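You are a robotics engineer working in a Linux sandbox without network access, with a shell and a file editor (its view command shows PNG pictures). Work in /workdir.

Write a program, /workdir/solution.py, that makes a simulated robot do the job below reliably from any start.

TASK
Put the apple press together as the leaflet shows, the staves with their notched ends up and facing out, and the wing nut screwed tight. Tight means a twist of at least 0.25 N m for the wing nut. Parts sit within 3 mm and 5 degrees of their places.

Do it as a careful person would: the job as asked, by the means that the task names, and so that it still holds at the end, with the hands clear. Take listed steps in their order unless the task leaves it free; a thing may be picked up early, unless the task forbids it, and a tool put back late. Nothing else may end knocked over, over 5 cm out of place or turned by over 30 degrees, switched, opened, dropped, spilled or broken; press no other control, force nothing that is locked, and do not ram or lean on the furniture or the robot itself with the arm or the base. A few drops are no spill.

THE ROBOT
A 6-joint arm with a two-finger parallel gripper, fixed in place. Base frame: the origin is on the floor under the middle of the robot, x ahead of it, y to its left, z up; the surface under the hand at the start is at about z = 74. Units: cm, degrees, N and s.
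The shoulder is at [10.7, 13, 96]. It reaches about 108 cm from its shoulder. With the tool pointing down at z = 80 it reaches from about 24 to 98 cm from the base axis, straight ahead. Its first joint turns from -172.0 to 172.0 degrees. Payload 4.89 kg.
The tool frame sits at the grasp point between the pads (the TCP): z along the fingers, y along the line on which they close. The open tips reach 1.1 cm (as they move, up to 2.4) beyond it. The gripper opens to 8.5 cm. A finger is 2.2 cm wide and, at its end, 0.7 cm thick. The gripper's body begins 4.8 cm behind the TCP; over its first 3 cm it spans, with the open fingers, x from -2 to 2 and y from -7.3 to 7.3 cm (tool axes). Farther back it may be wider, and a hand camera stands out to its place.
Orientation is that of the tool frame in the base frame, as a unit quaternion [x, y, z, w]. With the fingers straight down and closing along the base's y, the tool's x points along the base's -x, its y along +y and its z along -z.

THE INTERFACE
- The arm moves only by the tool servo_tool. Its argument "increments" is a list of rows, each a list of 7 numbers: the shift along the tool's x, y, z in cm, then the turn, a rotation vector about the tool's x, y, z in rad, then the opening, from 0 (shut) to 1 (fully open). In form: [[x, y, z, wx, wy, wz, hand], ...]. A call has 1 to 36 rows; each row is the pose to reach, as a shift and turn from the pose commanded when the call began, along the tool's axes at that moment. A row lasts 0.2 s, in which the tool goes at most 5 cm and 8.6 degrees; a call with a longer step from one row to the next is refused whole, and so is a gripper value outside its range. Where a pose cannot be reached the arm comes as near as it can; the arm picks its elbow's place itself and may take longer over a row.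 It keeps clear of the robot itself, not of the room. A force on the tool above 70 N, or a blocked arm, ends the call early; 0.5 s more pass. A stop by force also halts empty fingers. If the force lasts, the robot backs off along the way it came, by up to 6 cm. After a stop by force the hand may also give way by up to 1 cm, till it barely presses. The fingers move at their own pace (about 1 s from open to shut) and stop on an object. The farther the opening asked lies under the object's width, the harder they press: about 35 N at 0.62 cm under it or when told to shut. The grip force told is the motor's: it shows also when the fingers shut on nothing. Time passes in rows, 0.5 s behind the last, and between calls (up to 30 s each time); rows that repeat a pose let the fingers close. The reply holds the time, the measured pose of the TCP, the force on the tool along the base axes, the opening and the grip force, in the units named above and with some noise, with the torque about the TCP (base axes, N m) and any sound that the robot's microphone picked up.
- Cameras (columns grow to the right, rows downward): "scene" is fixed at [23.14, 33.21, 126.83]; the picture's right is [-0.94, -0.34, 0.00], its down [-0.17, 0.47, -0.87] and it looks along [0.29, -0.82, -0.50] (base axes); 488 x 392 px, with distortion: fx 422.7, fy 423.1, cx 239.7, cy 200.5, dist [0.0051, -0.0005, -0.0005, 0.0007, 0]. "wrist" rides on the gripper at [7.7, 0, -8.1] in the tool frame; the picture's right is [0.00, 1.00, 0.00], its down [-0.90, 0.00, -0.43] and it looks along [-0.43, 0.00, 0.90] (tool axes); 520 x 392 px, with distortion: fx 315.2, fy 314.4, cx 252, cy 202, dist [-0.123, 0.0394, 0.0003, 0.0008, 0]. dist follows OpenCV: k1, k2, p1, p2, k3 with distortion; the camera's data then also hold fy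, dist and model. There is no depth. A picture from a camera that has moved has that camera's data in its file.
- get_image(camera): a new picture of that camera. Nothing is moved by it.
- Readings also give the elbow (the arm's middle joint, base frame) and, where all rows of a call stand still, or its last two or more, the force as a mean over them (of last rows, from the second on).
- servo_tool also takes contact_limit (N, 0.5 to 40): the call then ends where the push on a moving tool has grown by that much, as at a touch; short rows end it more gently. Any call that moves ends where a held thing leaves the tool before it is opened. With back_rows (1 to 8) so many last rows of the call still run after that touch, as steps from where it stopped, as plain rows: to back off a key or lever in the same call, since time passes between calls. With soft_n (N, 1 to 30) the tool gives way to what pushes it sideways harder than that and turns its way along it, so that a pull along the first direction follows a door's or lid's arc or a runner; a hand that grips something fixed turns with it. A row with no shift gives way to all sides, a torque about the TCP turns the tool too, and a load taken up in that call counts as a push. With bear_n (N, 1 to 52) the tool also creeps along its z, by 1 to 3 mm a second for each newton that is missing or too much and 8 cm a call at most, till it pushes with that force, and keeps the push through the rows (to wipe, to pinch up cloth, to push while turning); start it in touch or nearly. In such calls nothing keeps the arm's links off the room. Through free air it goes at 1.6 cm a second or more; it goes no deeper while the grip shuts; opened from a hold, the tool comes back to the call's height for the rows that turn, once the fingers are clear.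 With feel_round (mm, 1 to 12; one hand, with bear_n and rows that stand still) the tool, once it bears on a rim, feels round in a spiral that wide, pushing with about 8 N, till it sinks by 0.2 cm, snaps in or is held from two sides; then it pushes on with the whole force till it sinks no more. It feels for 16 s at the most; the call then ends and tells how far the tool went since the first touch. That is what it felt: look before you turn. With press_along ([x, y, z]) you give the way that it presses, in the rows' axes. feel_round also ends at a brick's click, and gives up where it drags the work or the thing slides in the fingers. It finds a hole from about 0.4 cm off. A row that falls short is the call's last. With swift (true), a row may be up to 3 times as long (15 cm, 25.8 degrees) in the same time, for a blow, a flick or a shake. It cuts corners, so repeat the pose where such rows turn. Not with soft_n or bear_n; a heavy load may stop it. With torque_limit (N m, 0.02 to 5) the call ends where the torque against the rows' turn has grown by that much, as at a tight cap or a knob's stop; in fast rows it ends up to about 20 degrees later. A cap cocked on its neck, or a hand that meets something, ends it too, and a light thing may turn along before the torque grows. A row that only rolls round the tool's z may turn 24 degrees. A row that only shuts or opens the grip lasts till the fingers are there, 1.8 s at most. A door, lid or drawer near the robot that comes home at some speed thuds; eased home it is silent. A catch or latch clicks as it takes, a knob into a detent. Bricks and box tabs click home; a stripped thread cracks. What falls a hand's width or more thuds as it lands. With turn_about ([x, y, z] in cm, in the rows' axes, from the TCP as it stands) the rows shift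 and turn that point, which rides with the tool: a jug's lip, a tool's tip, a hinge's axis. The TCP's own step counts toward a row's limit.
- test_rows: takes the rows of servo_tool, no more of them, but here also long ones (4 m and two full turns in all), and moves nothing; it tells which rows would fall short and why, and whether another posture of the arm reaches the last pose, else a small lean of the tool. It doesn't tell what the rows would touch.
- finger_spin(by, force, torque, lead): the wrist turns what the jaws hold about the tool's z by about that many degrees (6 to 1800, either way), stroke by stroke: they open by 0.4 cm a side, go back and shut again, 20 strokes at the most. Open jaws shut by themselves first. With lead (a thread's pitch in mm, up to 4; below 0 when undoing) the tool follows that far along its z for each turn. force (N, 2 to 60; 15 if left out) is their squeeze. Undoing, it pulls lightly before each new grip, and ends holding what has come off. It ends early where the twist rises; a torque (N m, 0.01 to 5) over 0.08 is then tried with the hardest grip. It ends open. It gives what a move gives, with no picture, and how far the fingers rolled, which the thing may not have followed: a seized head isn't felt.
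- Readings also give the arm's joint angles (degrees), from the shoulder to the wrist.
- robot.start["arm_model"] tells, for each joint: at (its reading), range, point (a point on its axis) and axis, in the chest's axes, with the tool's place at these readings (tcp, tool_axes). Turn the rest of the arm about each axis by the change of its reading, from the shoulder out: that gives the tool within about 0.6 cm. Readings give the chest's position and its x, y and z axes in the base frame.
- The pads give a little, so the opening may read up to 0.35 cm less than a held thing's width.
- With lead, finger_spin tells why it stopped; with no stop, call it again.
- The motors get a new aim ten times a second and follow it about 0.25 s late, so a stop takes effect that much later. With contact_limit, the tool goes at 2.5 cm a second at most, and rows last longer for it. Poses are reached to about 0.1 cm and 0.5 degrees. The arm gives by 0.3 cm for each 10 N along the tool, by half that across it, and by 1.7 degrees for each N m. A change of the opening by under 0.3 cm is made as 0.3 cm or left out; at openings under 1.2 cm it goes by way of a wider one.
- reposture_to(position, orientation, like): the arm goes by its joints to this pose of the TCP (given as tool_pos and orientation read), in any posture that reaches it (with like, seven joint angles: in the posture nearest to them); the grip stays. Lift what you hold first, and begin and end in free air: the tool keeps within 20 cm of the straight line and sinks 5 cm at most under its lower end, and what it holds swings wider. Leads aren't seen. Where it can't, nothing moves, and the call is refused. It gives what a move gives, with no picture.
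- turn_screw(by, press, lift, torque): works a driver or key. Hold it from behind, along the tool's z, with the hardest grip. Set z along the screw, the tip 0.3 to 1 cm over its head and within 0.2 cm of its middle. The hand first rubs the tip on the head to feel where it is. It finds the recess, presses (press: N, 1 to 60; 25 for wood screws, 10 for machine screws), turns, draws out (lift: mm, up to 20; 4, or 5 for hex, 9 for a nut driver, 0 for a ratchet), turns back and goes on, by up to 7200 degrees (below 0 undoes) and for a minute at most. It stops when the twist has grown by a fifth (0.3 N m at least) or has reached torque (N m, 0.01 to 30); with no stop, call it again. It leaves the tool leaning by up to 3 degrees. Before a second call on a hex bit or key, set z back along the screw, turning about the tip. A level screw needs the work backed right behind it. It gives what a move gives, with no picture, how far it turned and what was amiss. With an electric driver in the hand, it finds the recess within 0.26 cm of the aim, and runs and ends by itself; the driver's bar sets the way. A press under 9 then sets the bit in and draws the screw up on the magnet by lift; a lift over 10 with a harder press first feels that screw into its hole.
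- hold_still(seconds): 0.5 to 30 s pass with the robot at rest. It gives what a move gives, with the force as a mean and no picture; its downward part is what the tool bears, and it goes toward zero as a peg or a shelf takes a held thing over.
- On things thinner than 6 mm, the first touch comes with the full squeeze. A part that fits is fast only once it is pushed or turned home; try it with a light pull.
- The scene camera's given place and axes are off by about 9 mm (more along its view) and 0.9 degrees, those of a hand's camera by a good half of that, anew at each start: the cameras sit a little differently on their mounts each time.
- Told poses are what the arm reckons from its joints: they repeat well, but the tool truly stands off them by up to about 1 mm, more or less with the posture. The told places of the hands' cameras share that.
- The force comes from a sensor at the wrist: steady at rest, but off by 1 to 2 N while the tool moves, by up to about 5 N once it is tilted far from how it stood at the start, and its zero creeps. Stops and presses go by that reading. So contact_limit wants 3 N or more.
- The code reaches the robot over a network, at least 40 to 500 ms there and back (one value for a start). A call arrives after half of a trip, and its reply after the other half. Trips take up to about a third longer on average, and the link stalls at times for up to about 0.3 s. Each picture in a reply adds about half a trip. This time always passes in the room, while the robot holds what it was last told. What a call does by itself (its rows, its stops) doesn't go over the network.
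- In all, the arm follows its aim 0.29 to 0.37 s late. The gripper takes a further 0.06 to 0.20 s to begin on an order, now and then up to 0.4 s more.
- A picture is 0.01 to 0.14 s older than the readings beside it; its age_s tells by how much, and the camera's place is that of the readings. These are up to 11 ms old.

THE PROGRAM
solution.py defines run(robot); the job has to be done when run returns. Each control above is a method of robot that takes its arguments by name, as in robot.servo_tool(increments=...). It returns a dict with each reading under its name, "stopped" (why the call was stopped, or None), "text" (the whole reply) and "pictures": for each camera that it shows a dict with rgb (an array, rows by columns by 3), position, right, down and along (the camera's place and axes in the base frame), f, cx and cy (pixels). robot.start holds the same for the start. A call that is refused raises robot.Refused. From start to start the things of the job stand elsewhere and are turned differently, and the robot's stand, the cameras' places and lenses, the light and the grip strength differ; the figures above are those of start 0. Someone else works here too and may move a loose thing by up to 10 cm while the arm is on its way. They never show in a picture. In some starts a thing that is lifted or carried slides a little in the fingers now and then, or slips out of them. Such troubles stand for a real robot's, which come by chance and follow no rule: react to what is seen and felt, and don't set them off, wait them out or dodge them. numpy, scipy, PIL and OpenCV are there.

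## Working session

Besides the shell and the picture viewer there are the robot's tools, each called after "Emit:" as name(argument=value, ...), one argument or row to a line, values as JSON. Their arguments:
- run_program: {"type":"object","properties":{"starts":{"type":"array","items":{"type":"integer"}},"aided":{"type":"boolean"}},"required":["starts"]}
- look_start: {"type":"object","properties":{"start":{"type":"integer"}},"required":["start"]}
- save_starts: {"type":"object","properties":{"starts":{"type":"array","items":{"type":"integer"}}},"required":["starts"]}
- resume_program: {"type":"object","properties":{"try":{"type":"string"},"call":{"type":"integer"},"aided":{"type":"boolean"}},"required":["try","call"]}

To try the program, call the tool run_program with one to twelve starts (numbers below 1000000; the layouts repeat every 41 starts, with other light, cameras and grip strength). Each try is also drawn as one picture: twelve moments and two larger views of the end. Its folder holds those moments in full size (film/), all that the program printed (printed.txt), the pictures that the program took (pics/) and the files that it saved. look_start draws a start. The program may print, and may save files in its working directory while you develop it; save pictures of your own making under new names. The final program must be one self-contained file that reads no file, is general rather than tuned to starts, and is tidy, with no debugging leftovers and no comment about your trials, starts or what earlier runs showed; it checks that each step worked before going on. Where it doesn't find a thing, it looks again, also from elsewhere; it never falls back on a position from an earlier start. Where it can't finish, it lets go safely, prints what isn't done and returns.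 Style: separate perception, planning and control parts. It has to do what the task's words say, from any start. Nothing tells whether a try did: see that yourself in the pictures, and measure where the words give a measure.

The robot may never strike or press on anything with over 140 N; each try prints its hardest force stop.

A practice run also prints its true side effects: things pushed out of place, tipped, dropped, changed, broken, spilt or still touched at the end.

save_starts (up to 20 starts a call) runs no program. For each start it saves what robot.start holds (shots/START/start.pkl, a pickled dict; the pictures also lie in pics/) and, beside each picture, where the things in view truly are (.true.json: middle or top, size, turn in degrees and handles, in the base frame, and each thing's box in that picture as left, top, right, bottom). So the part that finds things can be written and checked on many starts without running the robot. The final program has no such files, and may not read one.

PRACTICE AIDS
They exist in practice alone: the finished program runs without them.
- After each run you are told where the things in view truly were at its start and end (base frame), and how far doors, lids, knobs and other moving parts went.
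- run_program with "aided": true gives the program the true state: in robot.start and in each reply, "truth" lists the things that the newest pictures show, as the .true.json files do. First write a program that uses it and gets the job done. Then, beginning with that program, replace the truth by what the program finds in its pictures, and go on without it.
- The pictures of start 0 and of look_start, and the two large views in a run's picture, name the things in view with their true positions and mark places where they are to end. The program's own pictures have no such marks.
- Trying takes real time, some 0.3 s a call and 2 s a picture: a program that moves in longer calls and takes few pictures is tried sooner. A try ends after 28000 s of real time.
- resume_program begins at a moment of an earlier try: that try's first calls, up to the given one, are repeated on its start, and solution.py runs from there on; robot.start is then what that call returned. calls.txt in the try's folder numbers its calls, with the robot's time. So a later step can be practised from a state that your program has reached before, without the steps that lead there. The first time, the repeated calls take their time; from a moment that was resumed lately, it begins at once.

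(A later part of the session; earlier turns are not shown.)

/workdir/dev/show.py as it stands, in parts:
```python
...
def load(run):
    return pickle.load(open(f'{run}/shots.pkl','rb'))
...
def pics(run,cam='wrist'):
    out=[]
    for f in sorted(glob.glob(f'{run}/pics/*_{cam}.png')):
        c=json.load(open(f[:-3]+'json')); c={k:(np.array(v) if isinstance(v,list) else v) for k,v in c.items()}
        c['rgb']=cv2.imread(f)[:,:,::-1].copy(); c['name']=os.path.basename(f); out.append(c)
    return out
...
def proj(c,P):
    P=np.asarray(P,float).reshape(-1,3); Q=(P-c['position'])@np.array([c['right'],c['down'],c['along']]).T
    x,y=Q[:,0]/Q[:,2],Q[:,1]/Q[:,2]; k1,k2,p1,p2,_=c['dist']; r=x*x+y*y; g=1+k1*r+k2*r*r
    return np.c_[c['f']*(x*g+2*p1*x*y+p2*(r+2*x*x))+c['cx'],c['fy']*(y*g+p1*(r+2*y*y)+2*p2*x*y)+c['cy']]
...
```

Emit:
run_program(
  starts=[3,5,12,14,15,21,24,28,32,33,37,39],
  aided=true,
)

```text
start 3: the program ran to its end; ended at 46 s after 38 calls; force stops 0; side effects: none; picture: runs/010_start3/film.png
truly, at the start (base frame, cm): press base middle [40.1, -46.3, 84.0], turned 178.0 degrees; oak stave middle [32.3, -30.3, 79.5], turned -24.0 degrees; oak stave middle [30.8, -4.1, 79.5], turned 97.0 degrees; oak stave middle [62.2, -36.3, 79.5], turned -134.0 degrees; oak stave middle [41.9, -26.6, 79.5], turned -125.0 degrees; oak stave middle [59.7, -41.9, 79.5], turned 83.0 degrees; oak stave middle [63.3, -0.3, 79.5], turned 141.0 degrees; oak stave middle [67.5, -20.2, 79.5], turned 171.0 degrees; oak stave middle [31.4, -16.2, 79.5], turned 52.0 degrees; steel strainer middle [63.6, -50.8, 75.2], turned 90.0 degrees; iron hoop middle [40.1, -69.6, 74.9], turned -158.0 degrees; beech follower middle [64.1, -72.1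, 78.6], turned -78.0 degrees; pressing block middle [41.7, -18.8, 75.2], turned -22.0 degrees; brass collar middle [51.1, 3.9, 74.6], turned 87.0 degrees; wing nut middle [67.2, -29.9, 75.2], turned 22.0 degrees; stave holder middle [56.0, -18.0, 75.3], turned -90.0 degrees
truly, at the end (base frame, cm): press base middle [40.1, -46.3, 84.0], turned 178.0 degrees; oak stave middle [32.3, -30.3, 79.5], turned -24.0 degrees; oak stave middle [30.8, -4.1, 79.5], turned 97.0 degrees; oak stave middle [62.2, -36.3, 79.5], turned -134.0 degrees; oak stave middle [41.9, -26.6, 79.5], turned -125.0 degrees; oak stave middle [59.7, -41.9, 79.5], turned 83.0 degrees; oak stave middle [63.3, -0.3, 79.5], turned 141.0 degrees; oak stave middle [67.5, -20.2, 79.5], turned 171.0 degrees; oak stave middle [31.4, -16.2, 79.5], turned 52.0 degrees; steel strainer middle [63.6, -50.8, 75.2], turned 90.0 degrees; iron hoop middle [40.1, -69.6, 74.9], turned -158.0 degrees; beech follower middle [64.1, -72.1, 78.6], turned -78.0 degrees; pressing block middle [41.7, -18.8, 75.2], turned -22.0 degrees; brass collar middle [51.1, 3.9, 74.6], turned 87.0 degrees; wing nut middle [67.2, -29.9, 75.2], turned 22.0 degrees

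start 5: the program ran to its end; ended at 64 s after 38 calls; force stops 0; side effects: none; picture: runs/010_start5/film.png
truly, at the start (base frame, cm): press base middle [45.6, -58.5, 84.0], turned -138.0 degrees; oak stave middle [81.0, -58.6, 79.5], turned 58.0 degrees; oak stave middle [82.2, -44.5, 79.5], turned 160.0 degrees; oak stave middle [80.3, -31.8, 79.5], turned -28.0 degrees; oak stave middle [59.2, -41.9, 79.5], turned 121.0 degrees; oak stave middle [59.6, -65.2, 79.5], turned 142.0 degrees; oak stave middle [63.9, -62.6, 79.5], turned 174.0 degrees; oak stave middle [76.5, -53.7, 79.5], turned 103.0 degrees; oak stave middle [43.6, -37.9, 79.5], turned 101.0 degrees; steel strainer middle [38.3, -80.6, 75.2], turned 113.0 degrees; iron hoop middle [24.3, -68.9, 74.9], turned -129.0 degrees; beech follower middle [28.7, -99.3, 78.6], turned 119.0 degrees; pressing block middle [82.4, -24.5, 75.2], turned 113.0 degrees; brass collar middle [37.3, -43.0, 74.6], turned 8.0 degrees; wing nut middle [64.2, -34.1, 75.2], turned -32.0 degrees
truly, at the end (base frame, cm): press base middle [45.6, -58.5, 84.0], turned -138.0 degrees; oak stave middle [81.0, -58.6, 79.5], turned 58.0 degrees; oak stave middle [82.2, -44.5, 79.5], turned 160.0 degrees; oak stave middle [80.3, -31.8, 79.5], turned -28.0 degrees; oak stave middle [59.2, -41.9, 79.5], turned 121.0 degrees; oak stave middle [59.6, -65.2, 79.5], turned 142.0 degrees; oak stave middle [63.9, -62.6, 79.5], turned 174.0 degrees; oak stave middle [76.5, -53.7, 79.5], turned 103.0 degrees; oak stave middle [43.6, -37.9, 79.5], turned 101.0 degrees; steel strainer middle [38.3, -80.6, 75.2], turned 113.0 degrees; iron hoop middle [24.3, -68.9, 74.9], turned -129.0 degrees; beech follower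 middle [28.7, -99.3, 78.6], turned 119.0 degrees; pressing block middle [82.4, -24.5, 75.2], turned 113.0 degrees; brass collar middle [37.3, -43.0, 74.6], turned 8.0 degrees; wing nut middle [64.2, -34.1, 75.2], turned -32.0 degrees; leaflet middle [65.9, -83.5, 87.3], turned -143.0 degrees

start 12: the program ran to its end; ended at 44 s after 38 calls; force stops 0; side effects: none; picture: runs/010_start12/film.png
truly, at the start (base frame, cm): press base middle [79.6, -18.5, 84.0], turned -19.0 degrees; oak stave middle [74.5, 17.9, 79.5], turned 132.0 degrees; oak stave middle [68.9, 0.6, 79.5], turned -45.0 degrees; oak stave middle [57.1, -12.9, 79.5], turned 0.0 degrees; oak stave middle [93.5, 11.0, 79.5], turned 18.0 degrees; oak stave middle [58.3, 18.3, 79.5], turned 118.0 degrees; oak stave middle [83.0, 20.9, 79.5], turned 15.0 degrees; oak stave middle [73.4, 5.8, 79.5], turned -146.0 degrees; oak stave middle [56.6, 8.6, 79.5], turned -9.0 degrees; steel strainer middle [59.8, -24.9, 75.2], turned -86.0 degrees; iron hoop middle [68.1, -55.6, 74.9], turned -33.0 degrees; beech follower middle [100.8, -50.9, 78.6], turned -148.0 degrees; pressing block middle [59.0, -5.9, 75.2], turned 9.0 degrees; brass collar middle [66.9, 8.3, 74.6], turned 5.0 degrees; wing nut middle [71.5, 28.8, 75.2], turned -52.0 degrees; stave holder middle [81.0, 7.0, 75.3], turned -90.0 degrees
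truly, at the end (base frame, cm): press base middle [79.6, -18.5, 84.0], turned -19.0 degrees; oak stave middle [74.5, 17.9, 79.5], turned 132.0 degrees; oak stave middle [68.9, 0.6, 79.5], turned -45.0 degrees; oak stave middle [57.1, -12.9, 79.5], turned 0.0 degrees; oak stave middle [93.5, 11.0, 79.5], turned 18.0 degrees; oak stave middle [58.3, 18.3, 79.5], turned 118.0 degrees; oak stave middle [83.0, 20.9, 79.5], turned 15.0 degrees; oak stave middle [73.4, 5.8, 79.5], turned -146.0 degrees; oak stave middle [56.6, 8.6, 79.5], turned -9.0 degrees; steel strainer middle [59.8, -24.9, 75.2], turned -86.0 degrees; iron hoop middle [68.1, -55.6, 74.9], turned -33.0 degrees; beech follower middle [100.8, -50.9, 78.6], turned -148.0 degrees; pressing block middle [59.0, -5.9, 75.2], turned 9.0 degrees; brass collar middle [66.9, 8.3, 74.6], turned 5.0 degrees; wing nut middle [71.5, 28.8, 75.2], turned -52.0 degrees; leaflet middle [109.8, -10.9, 87.3], turned -96.0 degrees

start 14: the program ran to its end; ended at 45 s after 38 calls; force stops 0; side effects: none; picture: runs/010_start14/film.png
truly, at the start (base frame, cm): press base middle [42.2, 61.5, 84.0], turned -4.0 degrees; oak stave middle [16.7, 44.2, 79.5], turned -16.0 degrees; oak stave middle [26.1, 54.4, 79.5], turned 170.0 degrees; oak stave middle [1.6, 75.3, 79.5], turned -91.0 degrees; oak stave middle [21.4, 41.0, 79.5], turned 84.0 degrees; oak stave middle [35.4, 45.3, 79.5], turned 46.0 degrees; oak stave middle [18.5, 75.2, 79.5], turned -59.0 degrees; oak stave middle [14.7, 49.8, 79.5], turned -70.0 degrees; oak stave middle [4.3, 48.6, 79.5], turned 67.0 degrees; steel strainer middle [65.0, 73.3, 75.2], turned -29.0 degrees; iron hoop middle [68.1, 45.7, 74.9], turned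 126.0 degrees; beech follower middle [80.6, 69.2, 78.6], turned -175.0 degrees; pressing block middle [47.5, 77.5, 75.2], turned 175.0 degrees; brass collar middle [41.7, 44.3, 74.6], turned -143.0 degrees; wing nut middle [-5.9, 59.0, 75.2], turned 134.0 degrees
truly, at the end (base frame, cm): press base middle [42.2, 61.5, 84.0], turned -4.0 degrees; oak stave middle [16.7, 44.2, 79.5], turned -16.0 degrees; oak stave middle [26.1, 54.4, 79.5], turned 170.0 degrees; oak stave middle [1.6, 75.3, 79.5], turned -91.0 degrees; oak stave middle [21.4, 41.0, 79.5], turned 84.0 degrees; oak stave middle [35.4, 45.3, 79.5], turned 46.0 degrees; oak stave middle [18.5, 75.2, 79.5], turned -59.0 degrees; oak stave middle [14.7, 49.8, 79.5], turned -70.0 degrees; oak stave middle [4.3, 48.6, 79.5], turned 67.0 degrees; steel strainer middle [65.0, 73.3, 75.2], turned -29.0 degrees; iron hoop middle [68.1, 45.7, 74.9], turned 126.0 degrees; beech follower middle [80.6, 69.2, 78.6], turned -175.0 degrees; pressing block middle [47.5, 77.5, 75.2], turned 175.0 degrees; brass collar middle [41.7, 44.3, 74.6], turned -143.0 degrees; wing nut middle [-5.9, 59.0, 75.2], turned 134.0 degrees; leaflet middle [42.7, 95.4, 87.3], turned 4.0 degrees

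start 15: the program ran to its end; ended at 62 s after 38 calls; force stops 0; side effects: none; picture: runs/010_start15/film.png
truly, at the start (base frame, cm): press base middle [64.9, 1.9, 84.0], turned -46.0 degrees; oak stave middle [56.9, 11.4, 79.5], turned 55.0 degrees; oak stave middle [64.5, 22.3, 79.5], turned 56.0 degrees; oak stave middle [40.5, 9.8, 79.5], turned -15.0 degrees; oak stave middle [31.6, 19.1, 79.5], turned 100.0 degrees; oak stave middle [34.7, 12.4, 79.5], turned 6.0 degrees; oak stave middle [31.3, 38.3, 79.5], turned 100.0 degrees; oak stave middle [21.7, 15.4, 79.5], turned -37.0 degrees; oak stave middle [35.8, 32.5, 79.5], turned -69.0 degrees; steel strainer middle [84.2, -1.5, 75.2], turned -46.0 degrees; iron hoop middle [79.1, -28.1, 74.9], turned -56.0 degrees; beech follower middle [94.4, -18.5, 78.6], turned -40.0 degrees; pressing block middle [50.5, -10.4, 75.2], turned 57.0 degrees; brass collar middle [47.1, 7.6, 74.6], turned 95.0 degrees; wing nut middle [58.2, 29.3, 75.2], turned 57.0 degrees
truly, at the end (base frame, cm): press base middle [64.9, 1.9, 84.0], turned -46.0 degrees; oak stave middle [56.9, 11.4, 79.5], turned 55.0 degrees; oak stave middle [64.5, 22.3, 79.5], turned 56.0 degrees; oak stave middle [40.5, 9.8, 79.5], turned -15.0 degrees; oak stave middle [31.6, 19.1, 79.5], turned 100.0 degrees; oak stave middle [34.7, 12.4, 79.5], turned 6.0 degrees; oak stave middle [31.3, 38.3, 79.5], turned 100.0 degrees; oak stave middle [21.7, 15.4, 79.5], turned -37.0 degrees; oak stave middle [35.8, 32.5, 79.5], turned -69.0 degrees; steel strainer middle [84.2, -1.5, 75.2], turned -46.0 degrees; iron hoop middle [79.1, -28.1, 74.9], turned -56.0 degrees; beech follower middle [94.4, -18.5, 78.6], turned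 -40.0 degrees; pressing block middle [50.5, -10.4, 75.2], turned 57.0 degrees; brass collar middle [47.1, 7.6, 74.6], turned 95.0 degrees; wing nut middle [58.2, 29.3, 75.2], turned 57.0 degrees; leaflet middle [89.8, 21.5, 87.3], turned -51.0 degrees

start 21: the program ran to its end; ended at 53 s after 38 calls; force stops 0; side effects: none; picture: runs/010_start21/film.png
truly, at the start (base frame, cm): press base middle [78.0, 5.8, 84.0], turned 10.0 degrees; oak stave middle [95.3, 20.2, 79.5], turned 22.0 degrees; oak stave middle [94.5, 14.3, 79.5], turned 92.0 degrees; oak stave middle [60.7, 2.1, 79.5], turned 102.0 degrees; oak stave middle [74.5, 21.7, 79.5], turned 77.0 degrees; oak stave middle [99.7, 44.7, 79.5], turned 83.0 degrees; oak stave middle [76.8, 36.1, 79.5], turned 97.0 degrees; oak stave middle [89.3, 48.5, 79.5], turned 81.0 degrees; oak stave middle [67.1, 34.5, 79.5], turned 71.0 degrees; steel strainer middle [88.2, -13.6, 75.2], turned -93.0 degrees; iron hoop middle [68.8, -21.9, 74.9], turned 168.0 degrees; beech follower middle [91.9, -25.6, 78.6], turned -99.0 degrees; pressing block middle [62.2, 17.7, 75.2], turned 99.0 degrees; brass collar middle [66.2, 26.2, 74.6], turned 106.0 degrees; wing nut middle [68.7, 43.3, 75.2], turned -125.0 degrees
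truly, at the end (base frame, cm): press base middle [78.0, 5.8, 84.0], turned 10.0 degrees; oak stave middle [95.3, 20.2, 79.5], turned 22.0 degrees; oak stave middle [94.5, 14.3, 79.5], turned 92.0 degrees; oak stave middle [60.7, 2.1, 79.5], turned 102.0 degrees; oak stave middle [74.5, 21.7, 79.5], turned 77.0 degrees; oak stave middle [99.7, 44.7, 79.5], turned 83.0 degrees; oak stave middle [76.8, 36.1, 79.5], turned 97.0 degrees; oak stave middle [89.3, 48.5, 79.5], turned 81.0 degrees; oak stave middle [67.1, 34.5, 79.5], turned 71.0 degrees; steel strainer middle [88.2, -13.6, 75.2], turned -93.0 degrees; iron hoop middle [68.8, -21.9, 74.9], turned 168.0 degrees; beech follower middle [91.9, -25.6, 78.6], turned -99.0 degrees; pressing block middle [62.2, 17.7, 75.2], turned 99.0 degrees; brass collar middle [66.2, 26.2, 74.6], turned 106.0 degrees; wing nut middle [68.7, 43.3, 75.2], turned -125.0 degrees; leaflet middle [111.8, 4.8, 87.3], turned -85.0 degrees

start 24: the program ran to its end; ended at 47 s after 38 calls; force stops 0; side effects: none; picture: runs/010_start24/film.png
truly, at the start (base frame, cm): press base middle [46.5, 46.2, 84.0], turned -2.0 degrees; oak stave middle [6.8, 65.8, 79.5], turned -121.0 degrees; oak stave middle [14.9, 27.3, 79.5], turned 147.0 degrees; oak stave middle [36.3, 61.8, 79.5], turned -16.0 degrees; oak stave middle [29.0, 61.3, 79.5], turned -19.0 degrees; oak stave middle [28.4, 31.4, 79.5], turned -99.0 degrees; oak stave middle [17.9, 40.6, 79.5], turned 179.0 degrees; oak stave middle [13.0, 62.0, 79.5], turned -151.0 degrees; oak stave middle [16.1, 35.2, 79.5], turned -80.0 degrees; steel strainer middle [67.0, 59.3, 75.2], turned -99.0 degrees; iron hoop middle [75.6, 34.4, 74.9], turned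 -168.0 degrees; beech follower middle [87.8, 57.0, 78.6], turned -10.0 degrees; pressing block middle [39.4, 28.1, 75.2], turned -50.0 degrees; brass collar middle [27.5, 38.2, 74.6], turned -111.0 degrees; wing nut middle [3.8, 29.1, 75.2], turned -59.0 degrees
truly, at the end (base frame, cm): press base middle [46.5, 46.2, 84.0], turned -2.0 degrees; oak stave middle [6.8, 65.8, 79.5], turned -121.0 degrees; oak stave middle [14.9, 27.3, 79.5], turned 147.0 degrees; oak stave middle [36.3, 61.8, 79.5], turned -16.0 degrees; oak stave middle [29.0, 61.3, 79.5], turned -19.0 degrees; oak stave middle [28.4, 31.4, 79.5], turned -99.0 degrees; oak stave middle [17.9, 40.6, 79.5], turned 179.0 degrees; oak stave middle [13.0, 62.0, 79.5], turned -151.0 degrees; oak stave middle [16.1, 35.2, 79.5], turned -80.0 degrees; steel strainer middle [67.0, 59.3, 75.2], turned -99.0 degrees; iron hoop middle [75.6, 34.4, 74.9], turned -168.0 degrees; beech follower middle [87.8, 57.0, 78.6], turned -10.0 degrees; pressing block middle [39.4, 28.1, 75.2], turned -50.0 degrees; brass collar middle [27.5, 38.2, 74.6], turned -111.0 degrees; wing nut middle [3.8, 29.1, 75.2], turned -59.0 degrees; leaflet middle [36.5, 77.5, 87.3], turned -7.0 degrees

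start 28: the program ran to its end; ended at 43 s after 38 calls; force stops 0; side effects: none; picture: runs/010_start28/film.png
truly, at the start (base frame, cm): press base middle [23.8, -55.5, 84.0], turned -76.0 degrees; oak stave middle [40.9, -62.9, 79.5], turned -107.0 degrees; oak stave middle [25.3, -73.8, 79.5], turned -113.0 degrees; oak stave middle [44.5, -85.4, 79.5], turned 162.0 degrees; oak stave middle [75.4, -60.6, 79.5], turned 82.0 degrees; oak stave middle [34.6, -71.8, 79.5], turned 166.0 degrees; oak stave middle [40.4, -68.1, 79.5], turned -34.0 degrees; oak stave middle [53.9, -83.1, 79.5], turned -113.0 degrees; oak stave middle [40.0, -81.1, 79.5], turned 150.0 degrees; steel strainer middle [14.2, -76.2, 75.2], turned -47.0 degrees; iron hoop middle [-3.5, -51.8, 74.9], turned -24.0 degrees; beech follower middle [-8.7, -74.4, 78.6], turned 99.0 degrees; pressing block middle [59.4, -53.2, 75.2], turned -101.0 degrees; brass collar middle [44.1, -48.4, 74.6], turned -61.0 degrees; wing nut middle [68.0, -54.3, 75.2], turned -13.0 degrees
truly, at the end (base frame, cm): press base middle [23.8, -55.5, 84.0], turned -76.0 degrees; oak stave middle [40.9, -62.9, 79.5], turned -107.0 degrees; oak stave middle [25.3, -73.8, 79.5], turned -113.0 degrees; oak stave middle [44.5, -85.4, 79.5], turned 162.0 degrees; oak stave middle [75.4, -60.6, 79.5], turned 82.0 degrees; oak stave middle [34.6, -71.8, 79.5], turned 166.0 degrees; oak stave middle [40.4, -68.1, 79.5], turned -34.0 degrees; oak stave middle [53.9, -83.1, 79.5], turned -113.0 degrees; oak stave middle [40.0, -81.1, 79.5], turned 150.0 degrees; steel strainer middle [14.2, -76.2, 75.2], turned -47.0 degrees; iron hoop middle [-3.5, -51.8, 74.9], turned -24.0 degrees; beech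 follower middle [-8.7, -74.4, 78.6], turned 99.0 degrees; pressing block middle [59.4, -53.2, 75.2], turned -101.0 degrees; brass collar middle [44.1, -48.4, 74.6], turned -61.0 degrees; wing nut middle [68.0, -54.3, 75.2], turned -13.0 degrees

start 32: the program ran to its end; ended at 51 s after 38 calls; force stops 0; side effects: none; picture: runs/010_start32/film.png
truly, at the start (base frame, cm): press base middle [64.7, 2.3, 84.0], turned -45.0 degrees; oak stave middle [28.4, 10.3, 79.5], turned -21.0 degrees; oak stave middle [37.7, 21.8, 79.5], turned -75.0 degrees; oak stave middle [43.2, 10.4, 79.5], turned 136.0 degrees; oak stave middle [30.3, 25.1, 79.5], turned -64.0 degrees; oak stave middle [62.3, 17.9, 79.5], turned 58.0 degrees; oak stave middle [73.9, 15.5, 79.5], turned 140.0 degrees; oak stave middle [36.7, 12.3, 79.5], turned -48.0 degrees; oak stave middle [47.5, 7.7, 79.5], turned 47.0 degrees; steel strainer middle [85.5, -5.4, 75.2], turned -170.0 degrees; iron hoop middle [84.8, -33.8, 74.9], turned 127.0 degrees; beech follower middle [72.8, -17.5, 78.6], turned -23.0 degrees; pressing block middle [48.0, -7.2, 75.2], turned -71.0 degrees; brass collar middle [54.4, 34.2, 74.6], turned 105.0 degrees; wing nut middle [40.5, 5.7, 75.2], turned -23.0 degrees; stave holder middle [48.8, 23.4, 75.3], turned -45.0 degrees
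truly, at the end (base frame, cm): press base middle [64.7, 2.3, 84.0], turned -45.0 degrees; oak stave middle [28.4, 10.3, 79.5], turned -21.0 degrees; oak stave middle [37.7, 21.8, 79.5], turned -75.0 degrees; oak stave middle [43.2, 10.4, 79.5], turned 136.0 degrees; oak stave middle [30.3, 25.1, 79.5], turned -64.0 degrees; oak stave middle [62.3, 17.9, 79.5], turned 58.0 degrees; oak stave middle [73.9, 15.5, 79.5], turned 140.0 degrees; oak stave middle [36.7, 12.3, 79.5], turned -48.0 degrees; oak stave middle [47.5, 7.7, 79.5], turned 47.0 degrees; steel strainer middle [85.5, -5.4, 75.2], turned -170.0 degrees; iron hoop middle [84.8, -33.8, 74.9], turned 127.0 degrees; beech follower middle [72.8, -17.5, 78.6], turned -23.0 degrees; pressing block middle [48.0, -7.2, 75.2], turned -71.0 degrees; brass collar middle [54.4, 34.2, 74.6], turned 105.0 degrees; wing nut middle [40.5, 5.7, 75.2], turned -23.0 degrees; leaflet middle [88.1, 22.1, 87.3], turned -46.0 degrees

start 33: the program ran to its end; ended at 44 s after 38 calls; force stops 0; side effects: none; picture: runs/010_start33/film.png
truly, at the start (base frame, cm): press base middle [63.2, 9.9, 84.0], turned -111.0 degrees; oak stave middle [57.6, 29.0, 79.5], turned -85.0 degrees; oak stave middle [67.2, 52.1, 79.5], turned 12.0 degrees; oak stave middle [38.2, 56.3, 79.5], turned -68.0 degrees; oak stave middle [47.4, 39.3, 79.5], turned -103.0 degrees; oak stave middle [69.5, 27.9, 79.5], turned 61.0 degrees; oak stave middle [79.0, 42.9, 79.5], turned -89.0 degrees; oak stave middle [69.1, 38.1, 79.5], turned 43.0 degrees; oak stave middle [63.2, 65.7, 79.5], turned -56.0 degrees; steel strainer middle [99.6, 11.4, 75.2], turned 26.0 degrees; iron hoop middle [90.3, -10.3, 74.9],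 turned 116.0 degrees; beech follower middle [81.8, 27.9, 78.6], turned 145.0 degrees; pressing block middle [35.9, 31.8, 75.2], turned 165.0 degrees; brass collar middle [27.8, 49.3, 74.6], turned 143.0 degrees; wing nut middle [36.3, 45.5, 75.2], turned 154.0 degrees; stave holder middle [55.8, 44.6, 75.3], turned -45.0 degrees
truly, at the end (base frame, cm): press base middle [63.2, 9.9, 84.0], turned -111.0 degrees; oak stave middle [57.6, 29.0, 79.5], turned -85.0 degrees; oak stave middle [67.2, 52.1, 79.5], turned 12.0 degrees; oak stave middle [38.2, 56.3, 79.5], turned -68.0 degrees; oak stave middle [47.4, 39.3, 79.5], turned -103.0 degrees; oak stave middle [69.5, 27.9, 79.5], turned 61.0 degrees; oak stave middle [79.0, 42.9, 79.5], turned -89.0 degrees; oak stave middle [69.1, 38.1, 79.5], turned 43.0 degrees; oak stave middle [63.2, 65.7, 79.5], turned -56.0 degrees; steel strainer middle [99.6, 11.4, 75.2], turned 26.0 degrees; iron hoop middle [90.3, -10.3, 74.9], turned 116.0 degrees; beech follower middle [81.8, 27.9, 78.6], turned 145.0 degrees; pressing block middle [35.9, 31.8, 75.2], turned 165.0 degrees; brass collar middle [27.8, 49.3, 74.6], turned 143.0 degrees; wing nut middle [36.3, 45.5, 75.2], turned 154.0 degrees

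start 37: the program ran to its end; ended at 48 s after 38 calls; force stops 0; side effects: none; picture: runs/010_start37/film.png
truly, at the start (base frame, cm): press base middle [46.5, 50.4, 84.0], turned -135.0 degrees; oak stave middle [15.0, 86.3, 79.5], turned -56.0 degrees; oak stave middle [19.5, 62.5, 79.5], turned 151.0 degrees; oak stave middle [58.2, 59.3, 79.5], turned -66.0 degrees; oak stave middle [26.4, 96.8, 79.5], turned -127.0 degrees; oak stave middle [43.0, 75.8, 79.5], turned 116.0 degrees; oak stave middle [37.5, 83.4, 79.5], turned -165.0 degrees; oak stave middle [33.7, 93.2, 79.5], turned 139.0 degrees; oak stave middle [39.2, 63.1, 79.5], turned -95.0 degrees; steel strainer middle [76.7, 51.1, 75.2], turned -138.0 degrees; iron hoop middle [61.4, 27.1, 74.9], turned 128.0 degrees; beech follower middle [78.6, 34.3, 78.6], turned 148.0 degrees; pressing block middle [24.9, 52.1, 75.2], turned -162.0 degrees; brass collar middle [34.5, 41.9, 74.6], turned 39.0 degrees; wing nut middle [13.7, 66.9, 75.2], turned 84.0 degrees
truly, at the end (base frame, cm): press base middle [46.5, 50.4, 84.0], turned -135.0 degrees; oak stave middle [15.0, 86.3, 79.5], turned -56.0 degrees; oak stave middle [19.5, 62.5, 79.5], turned 151.0 degrees; oak stave middle [58.2, 59.3, 79.5], turned -66.0 degrees; oak stave middle [26.4, 96.8, 79.5], turned -127.0 degrees; oak stave middle [43.0, 75.8, 79.5], turned 116.0 degrees; oak stave middle [37.5, 83.4, 79.5], turned -165.0 degrees; oak stave middle [33.7, 93.2, 79.5], turned 139.0 degrees; oak stave middle [39.2, 63.1, 79.5], turned -95.0 degrees; steel strainer middle [76.7, 51.1, 75.2], turned -138.0 degrees; iron hoop middle [61.4, 27.1, 74.9], turned 128.0 degrees; beech follower middle [78.6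, 34.3, 78.6], turned 148.0 degrees; pressing block middle [24.9, 52.1, 75.2], turned -162.0 degrees; brass collar middle [34.5, 41.9, 74.6], turned 39.0 degrees; wing nut middle [13.7, 66.9, 75.2], turned 84.0 degrees; leaflet middle [63.3, 85.5, 87.3], turned -47.0 degrees

start 39: the program ran to its end; ended at 65 s after 38 calls; force stops 0; side effects: none; picture: runs/010_start39/film.png
truly, at the start (base frame, cm): press base middle [25.1, -73.6, 84.0], turned 134.0 degrees; oak stave middle [28.1, -56.2, 79.5], turned 106.0 degrees; oak stave middle [38.7, -23.2, 79.5], turned 2.0 degrees; oak stave middle [29.3, -41.9, 79.5], turned 97.0 degrees; oak stave middle [31.0, -36.1, 79.5], turned -175.0 degrees; oak stave middle [62.8, -34.8, 79.5], turned 12.0 degrees; oak stave middle [17.3, -59.1, 79.5], turned 119.0 degrees; oak stave middle [28.9, -49.3, 79.5], turned -117.0 degrees; oak stave middle [47.7, -59.6, 79.5], turned -117.0 degrees; steel strainer middle [8.2, -83.4, 75.2], turned 172.0 degrees; iron hoop middle [-3.1, -67.3, 74.9], turned 57.0 degrees; beech follower middle [-9.6, -94.7, 78.6], turned 163.0 degrees; pressing block middle [12.3, -52.2, 75.2], turned 36.0 degrees; brass collar middle [38.5, -38.4, 74.6], turned -6.0 degrees; wing nut middle [37.5, -63.2, 75.2], turned 124.0 degrees; stave holder middle [44.6, -48.8, 75.3], turned -135.0 degrees
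truly, at the end (base frame, cm): press base middle [25.1, -73.6, 84.0], turned 134.0 degrees; oak stave middle [28.1, -56.2, 79.5], turned 106.0 degrees; oak stave middle [38.7, -23.2, 79.5], turned 2.0 degrees; oak stave middle [29.3, -41.9, 79.5], turned 97.0 degrees; oak stave middle [31.0, -36.1, 79.5], turned -175.0 degrees; oak stave middle [62.8, -34.8, 79.5], turned 12.0 degrees; oak stave middle [17.3, -59.1, 79.5], turned 119.0 degrees; oak stave middle [28.9, -49.3, 79.5], turned -117.0 degrees; oak stave middle [47.7, -59.6, 79.5], turned -117.0 degrees; steel strainer middle [8.2, -83.4, 75.2], turned 172.0 degrees; iron hoop middle [-3.1, -67.3, 74.9], turned 57.0 degrees; beech follower middle [-9.6, -94.7, 78.6], turned 163.0 degrees; pressing block middle [12.3, -52.2, 75.2], turned 36.0 degrees; brass collar middle [38.5, -38.4, 74.6], turned -6.0 degrees; wing nut middle [37.5, -63.2, 75.2], turned 124.0 degrees; leaflet middle [46.1, -84.6, 87.3], turned -137.0 degrees
```

```bash
cd /workdir; mkdir -p dev/src; cat > dev/src/a_geometry.py <<'E'
"""Puts the apple press together as its leaflet shows.

The parts go on in the leaflet's order: strainer, eight staves, hoop, follower,
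pressing block, collar, wing nut.  The file has five parts: geometry and the
shapes of things, perception, planning, control, and the job itself.
Lengths are in cm; poses are 4 x 4 matrices in the robot's base frame.
"""
import itertools

import cv2
import numpy as np
from scipy import ndimage
from scipy.spatial import ConvexHull
from scipy.spatial.transform import Rotation

# =============================================================================
# Geometry
# =============================================================================

TABLE = 74.0
UP = np.array([0.0, 0.0, 1.0])


def unit(v):
    v = np.asarray(v, float)
    return v / np.linalg.norm(v, axis=-1, keepdims=True)


def frame(rotation=np.eye(3), origin=(0, 0, 0)):
    pose = np.eye(4)
    pose[:3, :3], pose[:3, 3] = rotation, origin
    return pose


def shift(x=0.0, y=0.0, z=0.0):
    return frame(origin=(x, y, z))


def turn(axis, degrees):
    return frame(Rotation.from_euler(axis, degrees, degrees=True).as_matrix())


def flat(x, y, heading=0.0, z=TABLE):
    """The pose of something that stands upright."""
    return shift(x, y, z) @ turn("z", heading)


def inverse(pose):
    return frame(pose[:3, :3].T, -pose[:3, :3].T @ pose[:3, 3])


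def carry(pose, points):
    return np.asarray(points, float) @ pose[:3, :3].T + pose[:3, 3]


def from_twist(twist):
    """A pose from a shift and a rotation vector."""
    return frame(Rotation.from_rotvec(twist[3:]).as_matrix(), twist[:3])


def to_twist(pose):
    return np.r_[pose[:3, 3], Rotation.from_matrix(pose[:3, :3]).as_rotvec()]


def between(a, b, share):
    return a @ from_twist(to_twist(inverse(a) @ b) * share)


def gap(a, b):
    """Distance and angle in degrees between two poses."""
    twist = to_twist(inverse(a) @ b)
    return np.linalg.norm(twist[:3]), np.degrees(np.linalg.norm(twist[3:]))


def raised(pose, height):
    return shift(z=height) @ pose


def heading_of(pose):
    return np.degrees(np.arctan2(pose[1, 0], pose[0, 0]))


def lean_of(pose):
    return np.degrees(np.arccos(np.clip(pose[2, 2], -1, 1)))


def wrap(degrees, period=360.0):
    return (degrees + period / 2) % period - period / 2


def circle(radius, z=0.0, count=48, centre=(0, 0)):
    a = np.arange(count) * 2 * np.pi / count
    return np.c_[centre[0] + radius * np.cos(a), centre[1] + radius * np.sin(a), np.full(count, z)]


def spread(starts, ends, spacing):
    """Points along line segments, and the index of the segment of each."""
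    counts = np.maximum(1, np.round(np.linalg.norm(ends - starts, axis=1) / spacing)).astype(int)
    index = np.repeat(np.arange(len(starts)), counts)
    share = (np.arange(len(index)) - np.repeat(np.cumsum(counts) - counts, counts) + 0.5) / counts[index]
    return starts[index] + (ends - starts)[index] * share[:, None], index


class Solid:
    """A convex body, given by its corners."""

    def __init__(self, points):
        points = np.asarray(points, float)
        hull = ConvexHull(points)
        self.corners = points[hull.vertices]
        self.planes = np.unique(hull.equations.round(6), axis=0)
        self.middle = (points.min(0) + points.max(0)) / 2
        self.radius = np.linalg.norm(points - self.middle, axis=1).max()
        face, side = np.nonzero(hull.neighbors > np.arange(len(hull.neighbors))[:, None])
        normals = np.stack([hull.equations[face, :3], hull.equations[hull.neighbors[face, side], :3]], 1)
        real = (normals[:, 0] * normals[:, 1]).sum(1) < 0.9999
        self.normals = normals[real]
        self.starts = points[hull.simplices[face, (side + 1) % 3]][real]
        self.ends = points[hull.simplices[face, (side + 2) % 3]][real]

    def distance(self, points):
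        """A lower bound of each point's distance; below zero inside."""
        return (points @ self.planes[:, :3].T + self.planes[:, 3]).max(-1)

    def crossed(self, eye, points, grow=0.0, beyond=False):
        """Whether the sight line to each point (or on past it) meets the body."""
        offset = self.planes[:, :3] @ eye + self.planes[:, 3] - grow
        slope = (points - eye) @ self.planes[:, :3].T
        where = -offset / np.where(np.abs(slope) < 1e-9, 1e-9, slope)
        enter = np.where(slope < 0, where, 0).max(1)
        leave = np.where(slope >= 0, where, np.inf if beyond else 1).min(1, initial=1e9)
        return enter < np.minimum(leave, 1e9 if beyond else 1)

    def outline(self, eye):
        """The edges of the silhouette, with the outward direction at each."""
        facing = np.einsum("ijk,ik->ij", self.normals, eye - self.starts) > 0
        rim = facing[:, 0] != facing[:, 1]
        return self.starts[rim], self.ends[rim], self.normals[rim].sum(1)


def box(x, y, z):
    return Solid(list(itertools.product(x, y, z)))


def drum(radius, low, high, count=48):
    return Solid(np.r_[circle(radius, low, count), circle(radius, high, count)])


def rounded_drum(radius, low, high, bevel):
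    return Solid(np.r_[circle(radius - bevel, low), circle(radius, low + bevel),
                       circle(radius, high - bevel), circle(radius - bevel, high)])


def dark_patch(loop, dark_inside=True, face=1.0):
    """The edges of a level loop (anticlockwise) where a face meets something darker."""
    loop = np.asarray(loop, float)
    ends = np.roll(loop, -1, 0)
    inward = unit(np.cross(UP, ends - loop))
    return loop, ends, inward if dark_inside else -inward, np.tile(UP * face, (len(loop), 1))


class Shape:
    """What a thing looks like: convex solids, a colour, and dark patches on its faces."""

    def __init__(self, name, colour, solids, patches=(), outlined=None):
        self.name, self.colour, self.solids = name, colour, solids
        self.outlined = solids if outlined is None else outlined
        self.patches = [np.concatenate(column) for column in zip(*patches)]
        self.corners = np.concatenate([solid.corners for solid in solids])
        self.middle = (self.corners.min(0) + self.corners.max(0)) / 2
        self.radius = np.linalg.norm(self.corners - self.middle, axis=1).max()

    def distance(self, points):
        return np.min([solid.distance(points) for solid in self.solids], 0)

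    def hides(self, eye, points, grow=0.0):
        hidden = np.zeros(len(points), bool)
        for solid in self.solids:
            hidden |= solid.crossed(eye, points, grow)
        return hidden

    def edges(self, eye, spacing):
        """Points on the edges seen from eye: place, tangent, outward way, and whether of a patch."""
        found = []
        for solid in self.outlined:
            starts, ends, outward = solid.outline(eye)
            points, index = spread(starts, ends, spacing)
            free = np.ones(len(points), bool)
            for other in self.solids:
                if other is not solid:
                    free &= ~other.crossed(eye, points + 0.06 * unit(outward[index]), beyond=True)
            found.append((points[free], (ends - starts)[index][free], outward[index][free],
                          np.zeros(free.sum(), bool)))
        if self.patches:
            starts, ends, dark, face = self.patches
            points, index = spread(starts, ends, spacing)
            free = (unit(eye - points) * face[index]).sum(1) > 0.25
            free &= ~self.hides(eye, points + 0.03 * face[index], -0.01)
            found.append((points[free], (ends - starts)[index][free], dark[index][free],
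                          np.ones(free.sum(), bool)))
        return [np.concatenate(column) for column in zip(*found)]


class Thing:
    """A shape at a pose."""

    def __init__(self, shape, pose):
        self.shape, self.pose = shape, pose

    @property
    def middle(self):
        return carry(self.pose, self.shape.middle)

E
cat > dev/data.py <<'E'
import sys,glob,pickle,json,numpy as np,cv2
sys.path.insert(0,'/workdir/dev')
from show import pics,sheet,crop
def src(*names):
    g={}
    for f in sorted(glob.glob('/workdir/dev/src/*.py')):
        if not names or f.split('/')[-1][0] in names: exec(compile(open(f).read(),f,'exec'),g)
    return g
def truth(start):
    T={}
    for o in json.load(open(f'/workdir/shots/{start%41}/pics/000_scene.true.json'))['things']: T.setdefault(o['name'],[]).append(o)
    return T
def survey(start):
    run=glob.glob(f'/workdir/runs/01[0-2]_start{start}')[-1]
    S=pickle.load(open(run+'/shots.pkl','rb')); P=pics(run)[1:]
    T=truth(start)
    for t,r in S:
        for o in r['truth']:
            if o['name'] not in T: T[o['name']]=[o]
    return [p for p,(t,r) in zip(P,S) if t=='survey'],[p for p,(t,r) in zip(P,S) if t=='calib'],T
STARTS=[3,5,12,14,15,21,24,28,32,33,37,39]
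E
python3 - <<'E'
import sys; sys.path.insert(0,'dev')
from data import *
from show import proj
np.set_printoptions(precision=2,suppress=True,linewidth=170)
import collections
D=collections.defaultdict(list)
for s in STARTS:
    P,C,T=survey(s)
    for p in P:
        im=p['rgb'].astype(float); f=im.reshape(-1,3); sat=(f.max(1)-f.min(1))/(f.max(1)+1)
        g=np.median(f[(sat<.22)&(f.max(1)>70)],0)
        if p is P[4]: print(s,g,[np.median(q['rgb'].reshape(-1,3)[(lambda f:((f.max(1)-f.min(1))/(f.max(1)+1)<.22)&(f.max(1)>70))(q['rgb'].reshape(-1,3).astype(float))],0) for q in (P[0],P[7],C[1])])
        def add(n,X):
            for u,v in proj(p,X):
                if 5<u<515 and 5<v<240 and (np.reshape(X,(-1,3))[0]-p['position'])@p['along']>5: D[n].append(im[int(v+.5),int(u+.5)]/g)
        for n,L in T.items():
            for o in L:
                c=np.array(o['centre']); y=np.radians(o['yaw']); ex=np.array([np.cos(y),np.sin(y),0]); ey=np.array([-ex[1],ex[0],0])
                if n=='oak stave': add(n,[c+[0,0,k] for k in(-3,0,3)])
                if n=='beech follower': add(n,[c+[0,0,k] for k in(0,2)]+[c+[0,0,-3.4]+3*ex,c+[0,0,-3.4]-3*ex])
                if n=='pressing block': add(n,[c+[0,0,1]+k*ex for k in(-3,-2,2,3)])
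                if n=='brass collar': add(n,[c+[0,0,.5]+1.2*k for k in(ex,-ex,ey,-ey)])
                if n=='wing nut': add(n,[c])
                if n=='press base': add(n,[c+[0,0,-6]+1.15*ey+k*e for k in(-8,-6,-3,3,6,8) for e in(ex,ey)])
                if n=='stave holder': add(n,[c+[0,0,1]+k*ex+j*ey for k in(-8,-5,0,5,8) for j in(-3.7,-1.5,1.5,3.7)])
                if n=='steel strainer': add(n,[c+[0,0,-1]+3*k for k in(ex,-ex,ey,-ey)])
                if n=='iron hoop': add(n,[c+8.2*ex,c-8.2*ex])
                if n=='leaflet': add(n,[c+k*ex+j*ey+[0,0,-11] for k in(-18,-4,3,18) for j in(-8,)])
        if p is P[0]:
            for u in (100,400): D['floor'].append(im[60,u]/g)
        for k in range(200):
            u,v=np.random.randint(520),np.random.randint(240); x=im[v,u]/g
            if (x.max()-x.min())/x.max()<.25 and x.max()>.4: D['greyish'].append(x)
for n,v in D.items():
    v=np.array(v); R,G,B=v.T; mx=v.max(1); sat=(R-B)/(R+1e-3); hue=(G-B)/np.maximum(R-B,1e-2)
    q=[3,10,50,90,97]; print(f'{n:15s}',len(v),'R',np.percentile(R,q),'sat',np.percentile(sat,q),'hue',np.percentile(hue,q))
E
```

```text
3 [132. 126. 120.] [array([121., 116., 111.]), array([129., 123., 117.]), array([114., 107., 103.])]
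5 [107. 102.  96.] [array([111., 107.,  98.]), array([108., 103.,  95.]), array([113., 108.,  99.])]
12 [142. 134. 125.] [array([163., 154., 143.]), array([160., 151., 139.]), array([154., 145., 133.])]
14 [121. 115. 107.] [array([144., 136., 127.]), array([144., 136., 126.]), array([136., 128., 120.])]
15 [119. 113. 106.] [array([114., 109., 102.]), array([119., 114., 106.]), array([111., 105.,  99.])]
21 [116. 110. 102.] [array([118., 113., 104.]), array([107., 102.,  94.]), array([114., 108., 100.])]
24 [127. 120. 112.] [array([135., 129., 120.]), array([127., 121., 111.]), array([126., 120., 111.])]
28 [134. 131. 126.] [array([126., 124., 115.]), array([128., 125., 116.]), array([134., 131., 123.])]
32 [109. 104.  99.] [array([122., 117., 111.]), array([122., 117., 110.]), array([124., 118., 112.])]
33 [126. 116. 109.] [array([161., 149., 140.]), array([145., 134., 125.]), array([150., 139., 131.])]
37 [125. 118. 113.] [array([123., 117., 110.]), array([108., 102.,  95.]), array([133., 125., 118.])]
39 [123. 119. 112.] [array([131., 127., 121.]), array([143., 139., 132.]), array([135., 131., 123.])]
press base      558 R [0.34 0.42 0.7  0.98 1.09] sat [0.26 0.37 0.66 0.87 0.96] hue [-0.01  0.03  0.06  0.1   0.13]
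oak stave       889 R [0.55 0.6  0.75 1.03 1.15] sat [0.26 0.53 0.62 0.69 0.71] hue [0.4  0.43 0.46 0.48 0.5 ]
pressing block  162 R [0.59 0.63 0.73 0.82 0.85] sat [0.38 0.42 0.47 0.52 0.54] hue [0.32 0.34 0.37 0.4  0.41]
wing nut        44 R [0.53 0.59 0.91 1.1  1.12] sat [0.01 0.28 0.61 0.73 0.77] hue [-1.3   0.01  0.06  0.08  0.69]
stave holder    963 R [0.47 0.64 1.33 1.53 1.61] sat [0.25 0.31 0.37 0.48 0.56] hue [0.55 0.58 0.61 0.64 0.66]
floor           24 R [0.7  0.72 0.98 1.17 1.21] sat [-0.03 -0.    0.55  0.58  0.59] hue [-2.04 -0.63  0.26  0.31  0.32]
greyish         12702 R [0.61 0.79 1.01 1.17 1.43] sat [-0.05 -0.03 -0.    0.09  0.18] hue [-3.7  -2.49 -0.13  0.9   1.45]
brass collar    179 R [0.43 0.62 1.08 1.8  1.98] sat [0.03 0.2  0.57 0.68 0.75] hue [0.49 0.55 0.62 0.89 1.07]
leaflet         114 R [1.24 1.32 1.45 1.55 1.61] sat [0.07 0.08 0.1  0.12 0.13] hue [0.4  0.46 0.54 0.63 0.65]
steel strainer  161 R [0.55 0.79 1.01 1.36 1.62] sat [-0.01  0.02  0.1   0.15  0.17] hue [-4.1  -0.21  0.48  0.61  0.68]
iron hoop       68 R [0.25 0.32 0.56 0.68 0.72] sat [-0.04 -0.02  0.02  0.06  0.08] hue [-2.24 -1.62  0.11  0.72  1.19]
beech follower  87 R [0.95 1.   1.21 1.42 1.47] sat [0.44 0.46 0.49 0.55 0.57] hue [0.49 0.5  0.52 0.55 0.56]
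```

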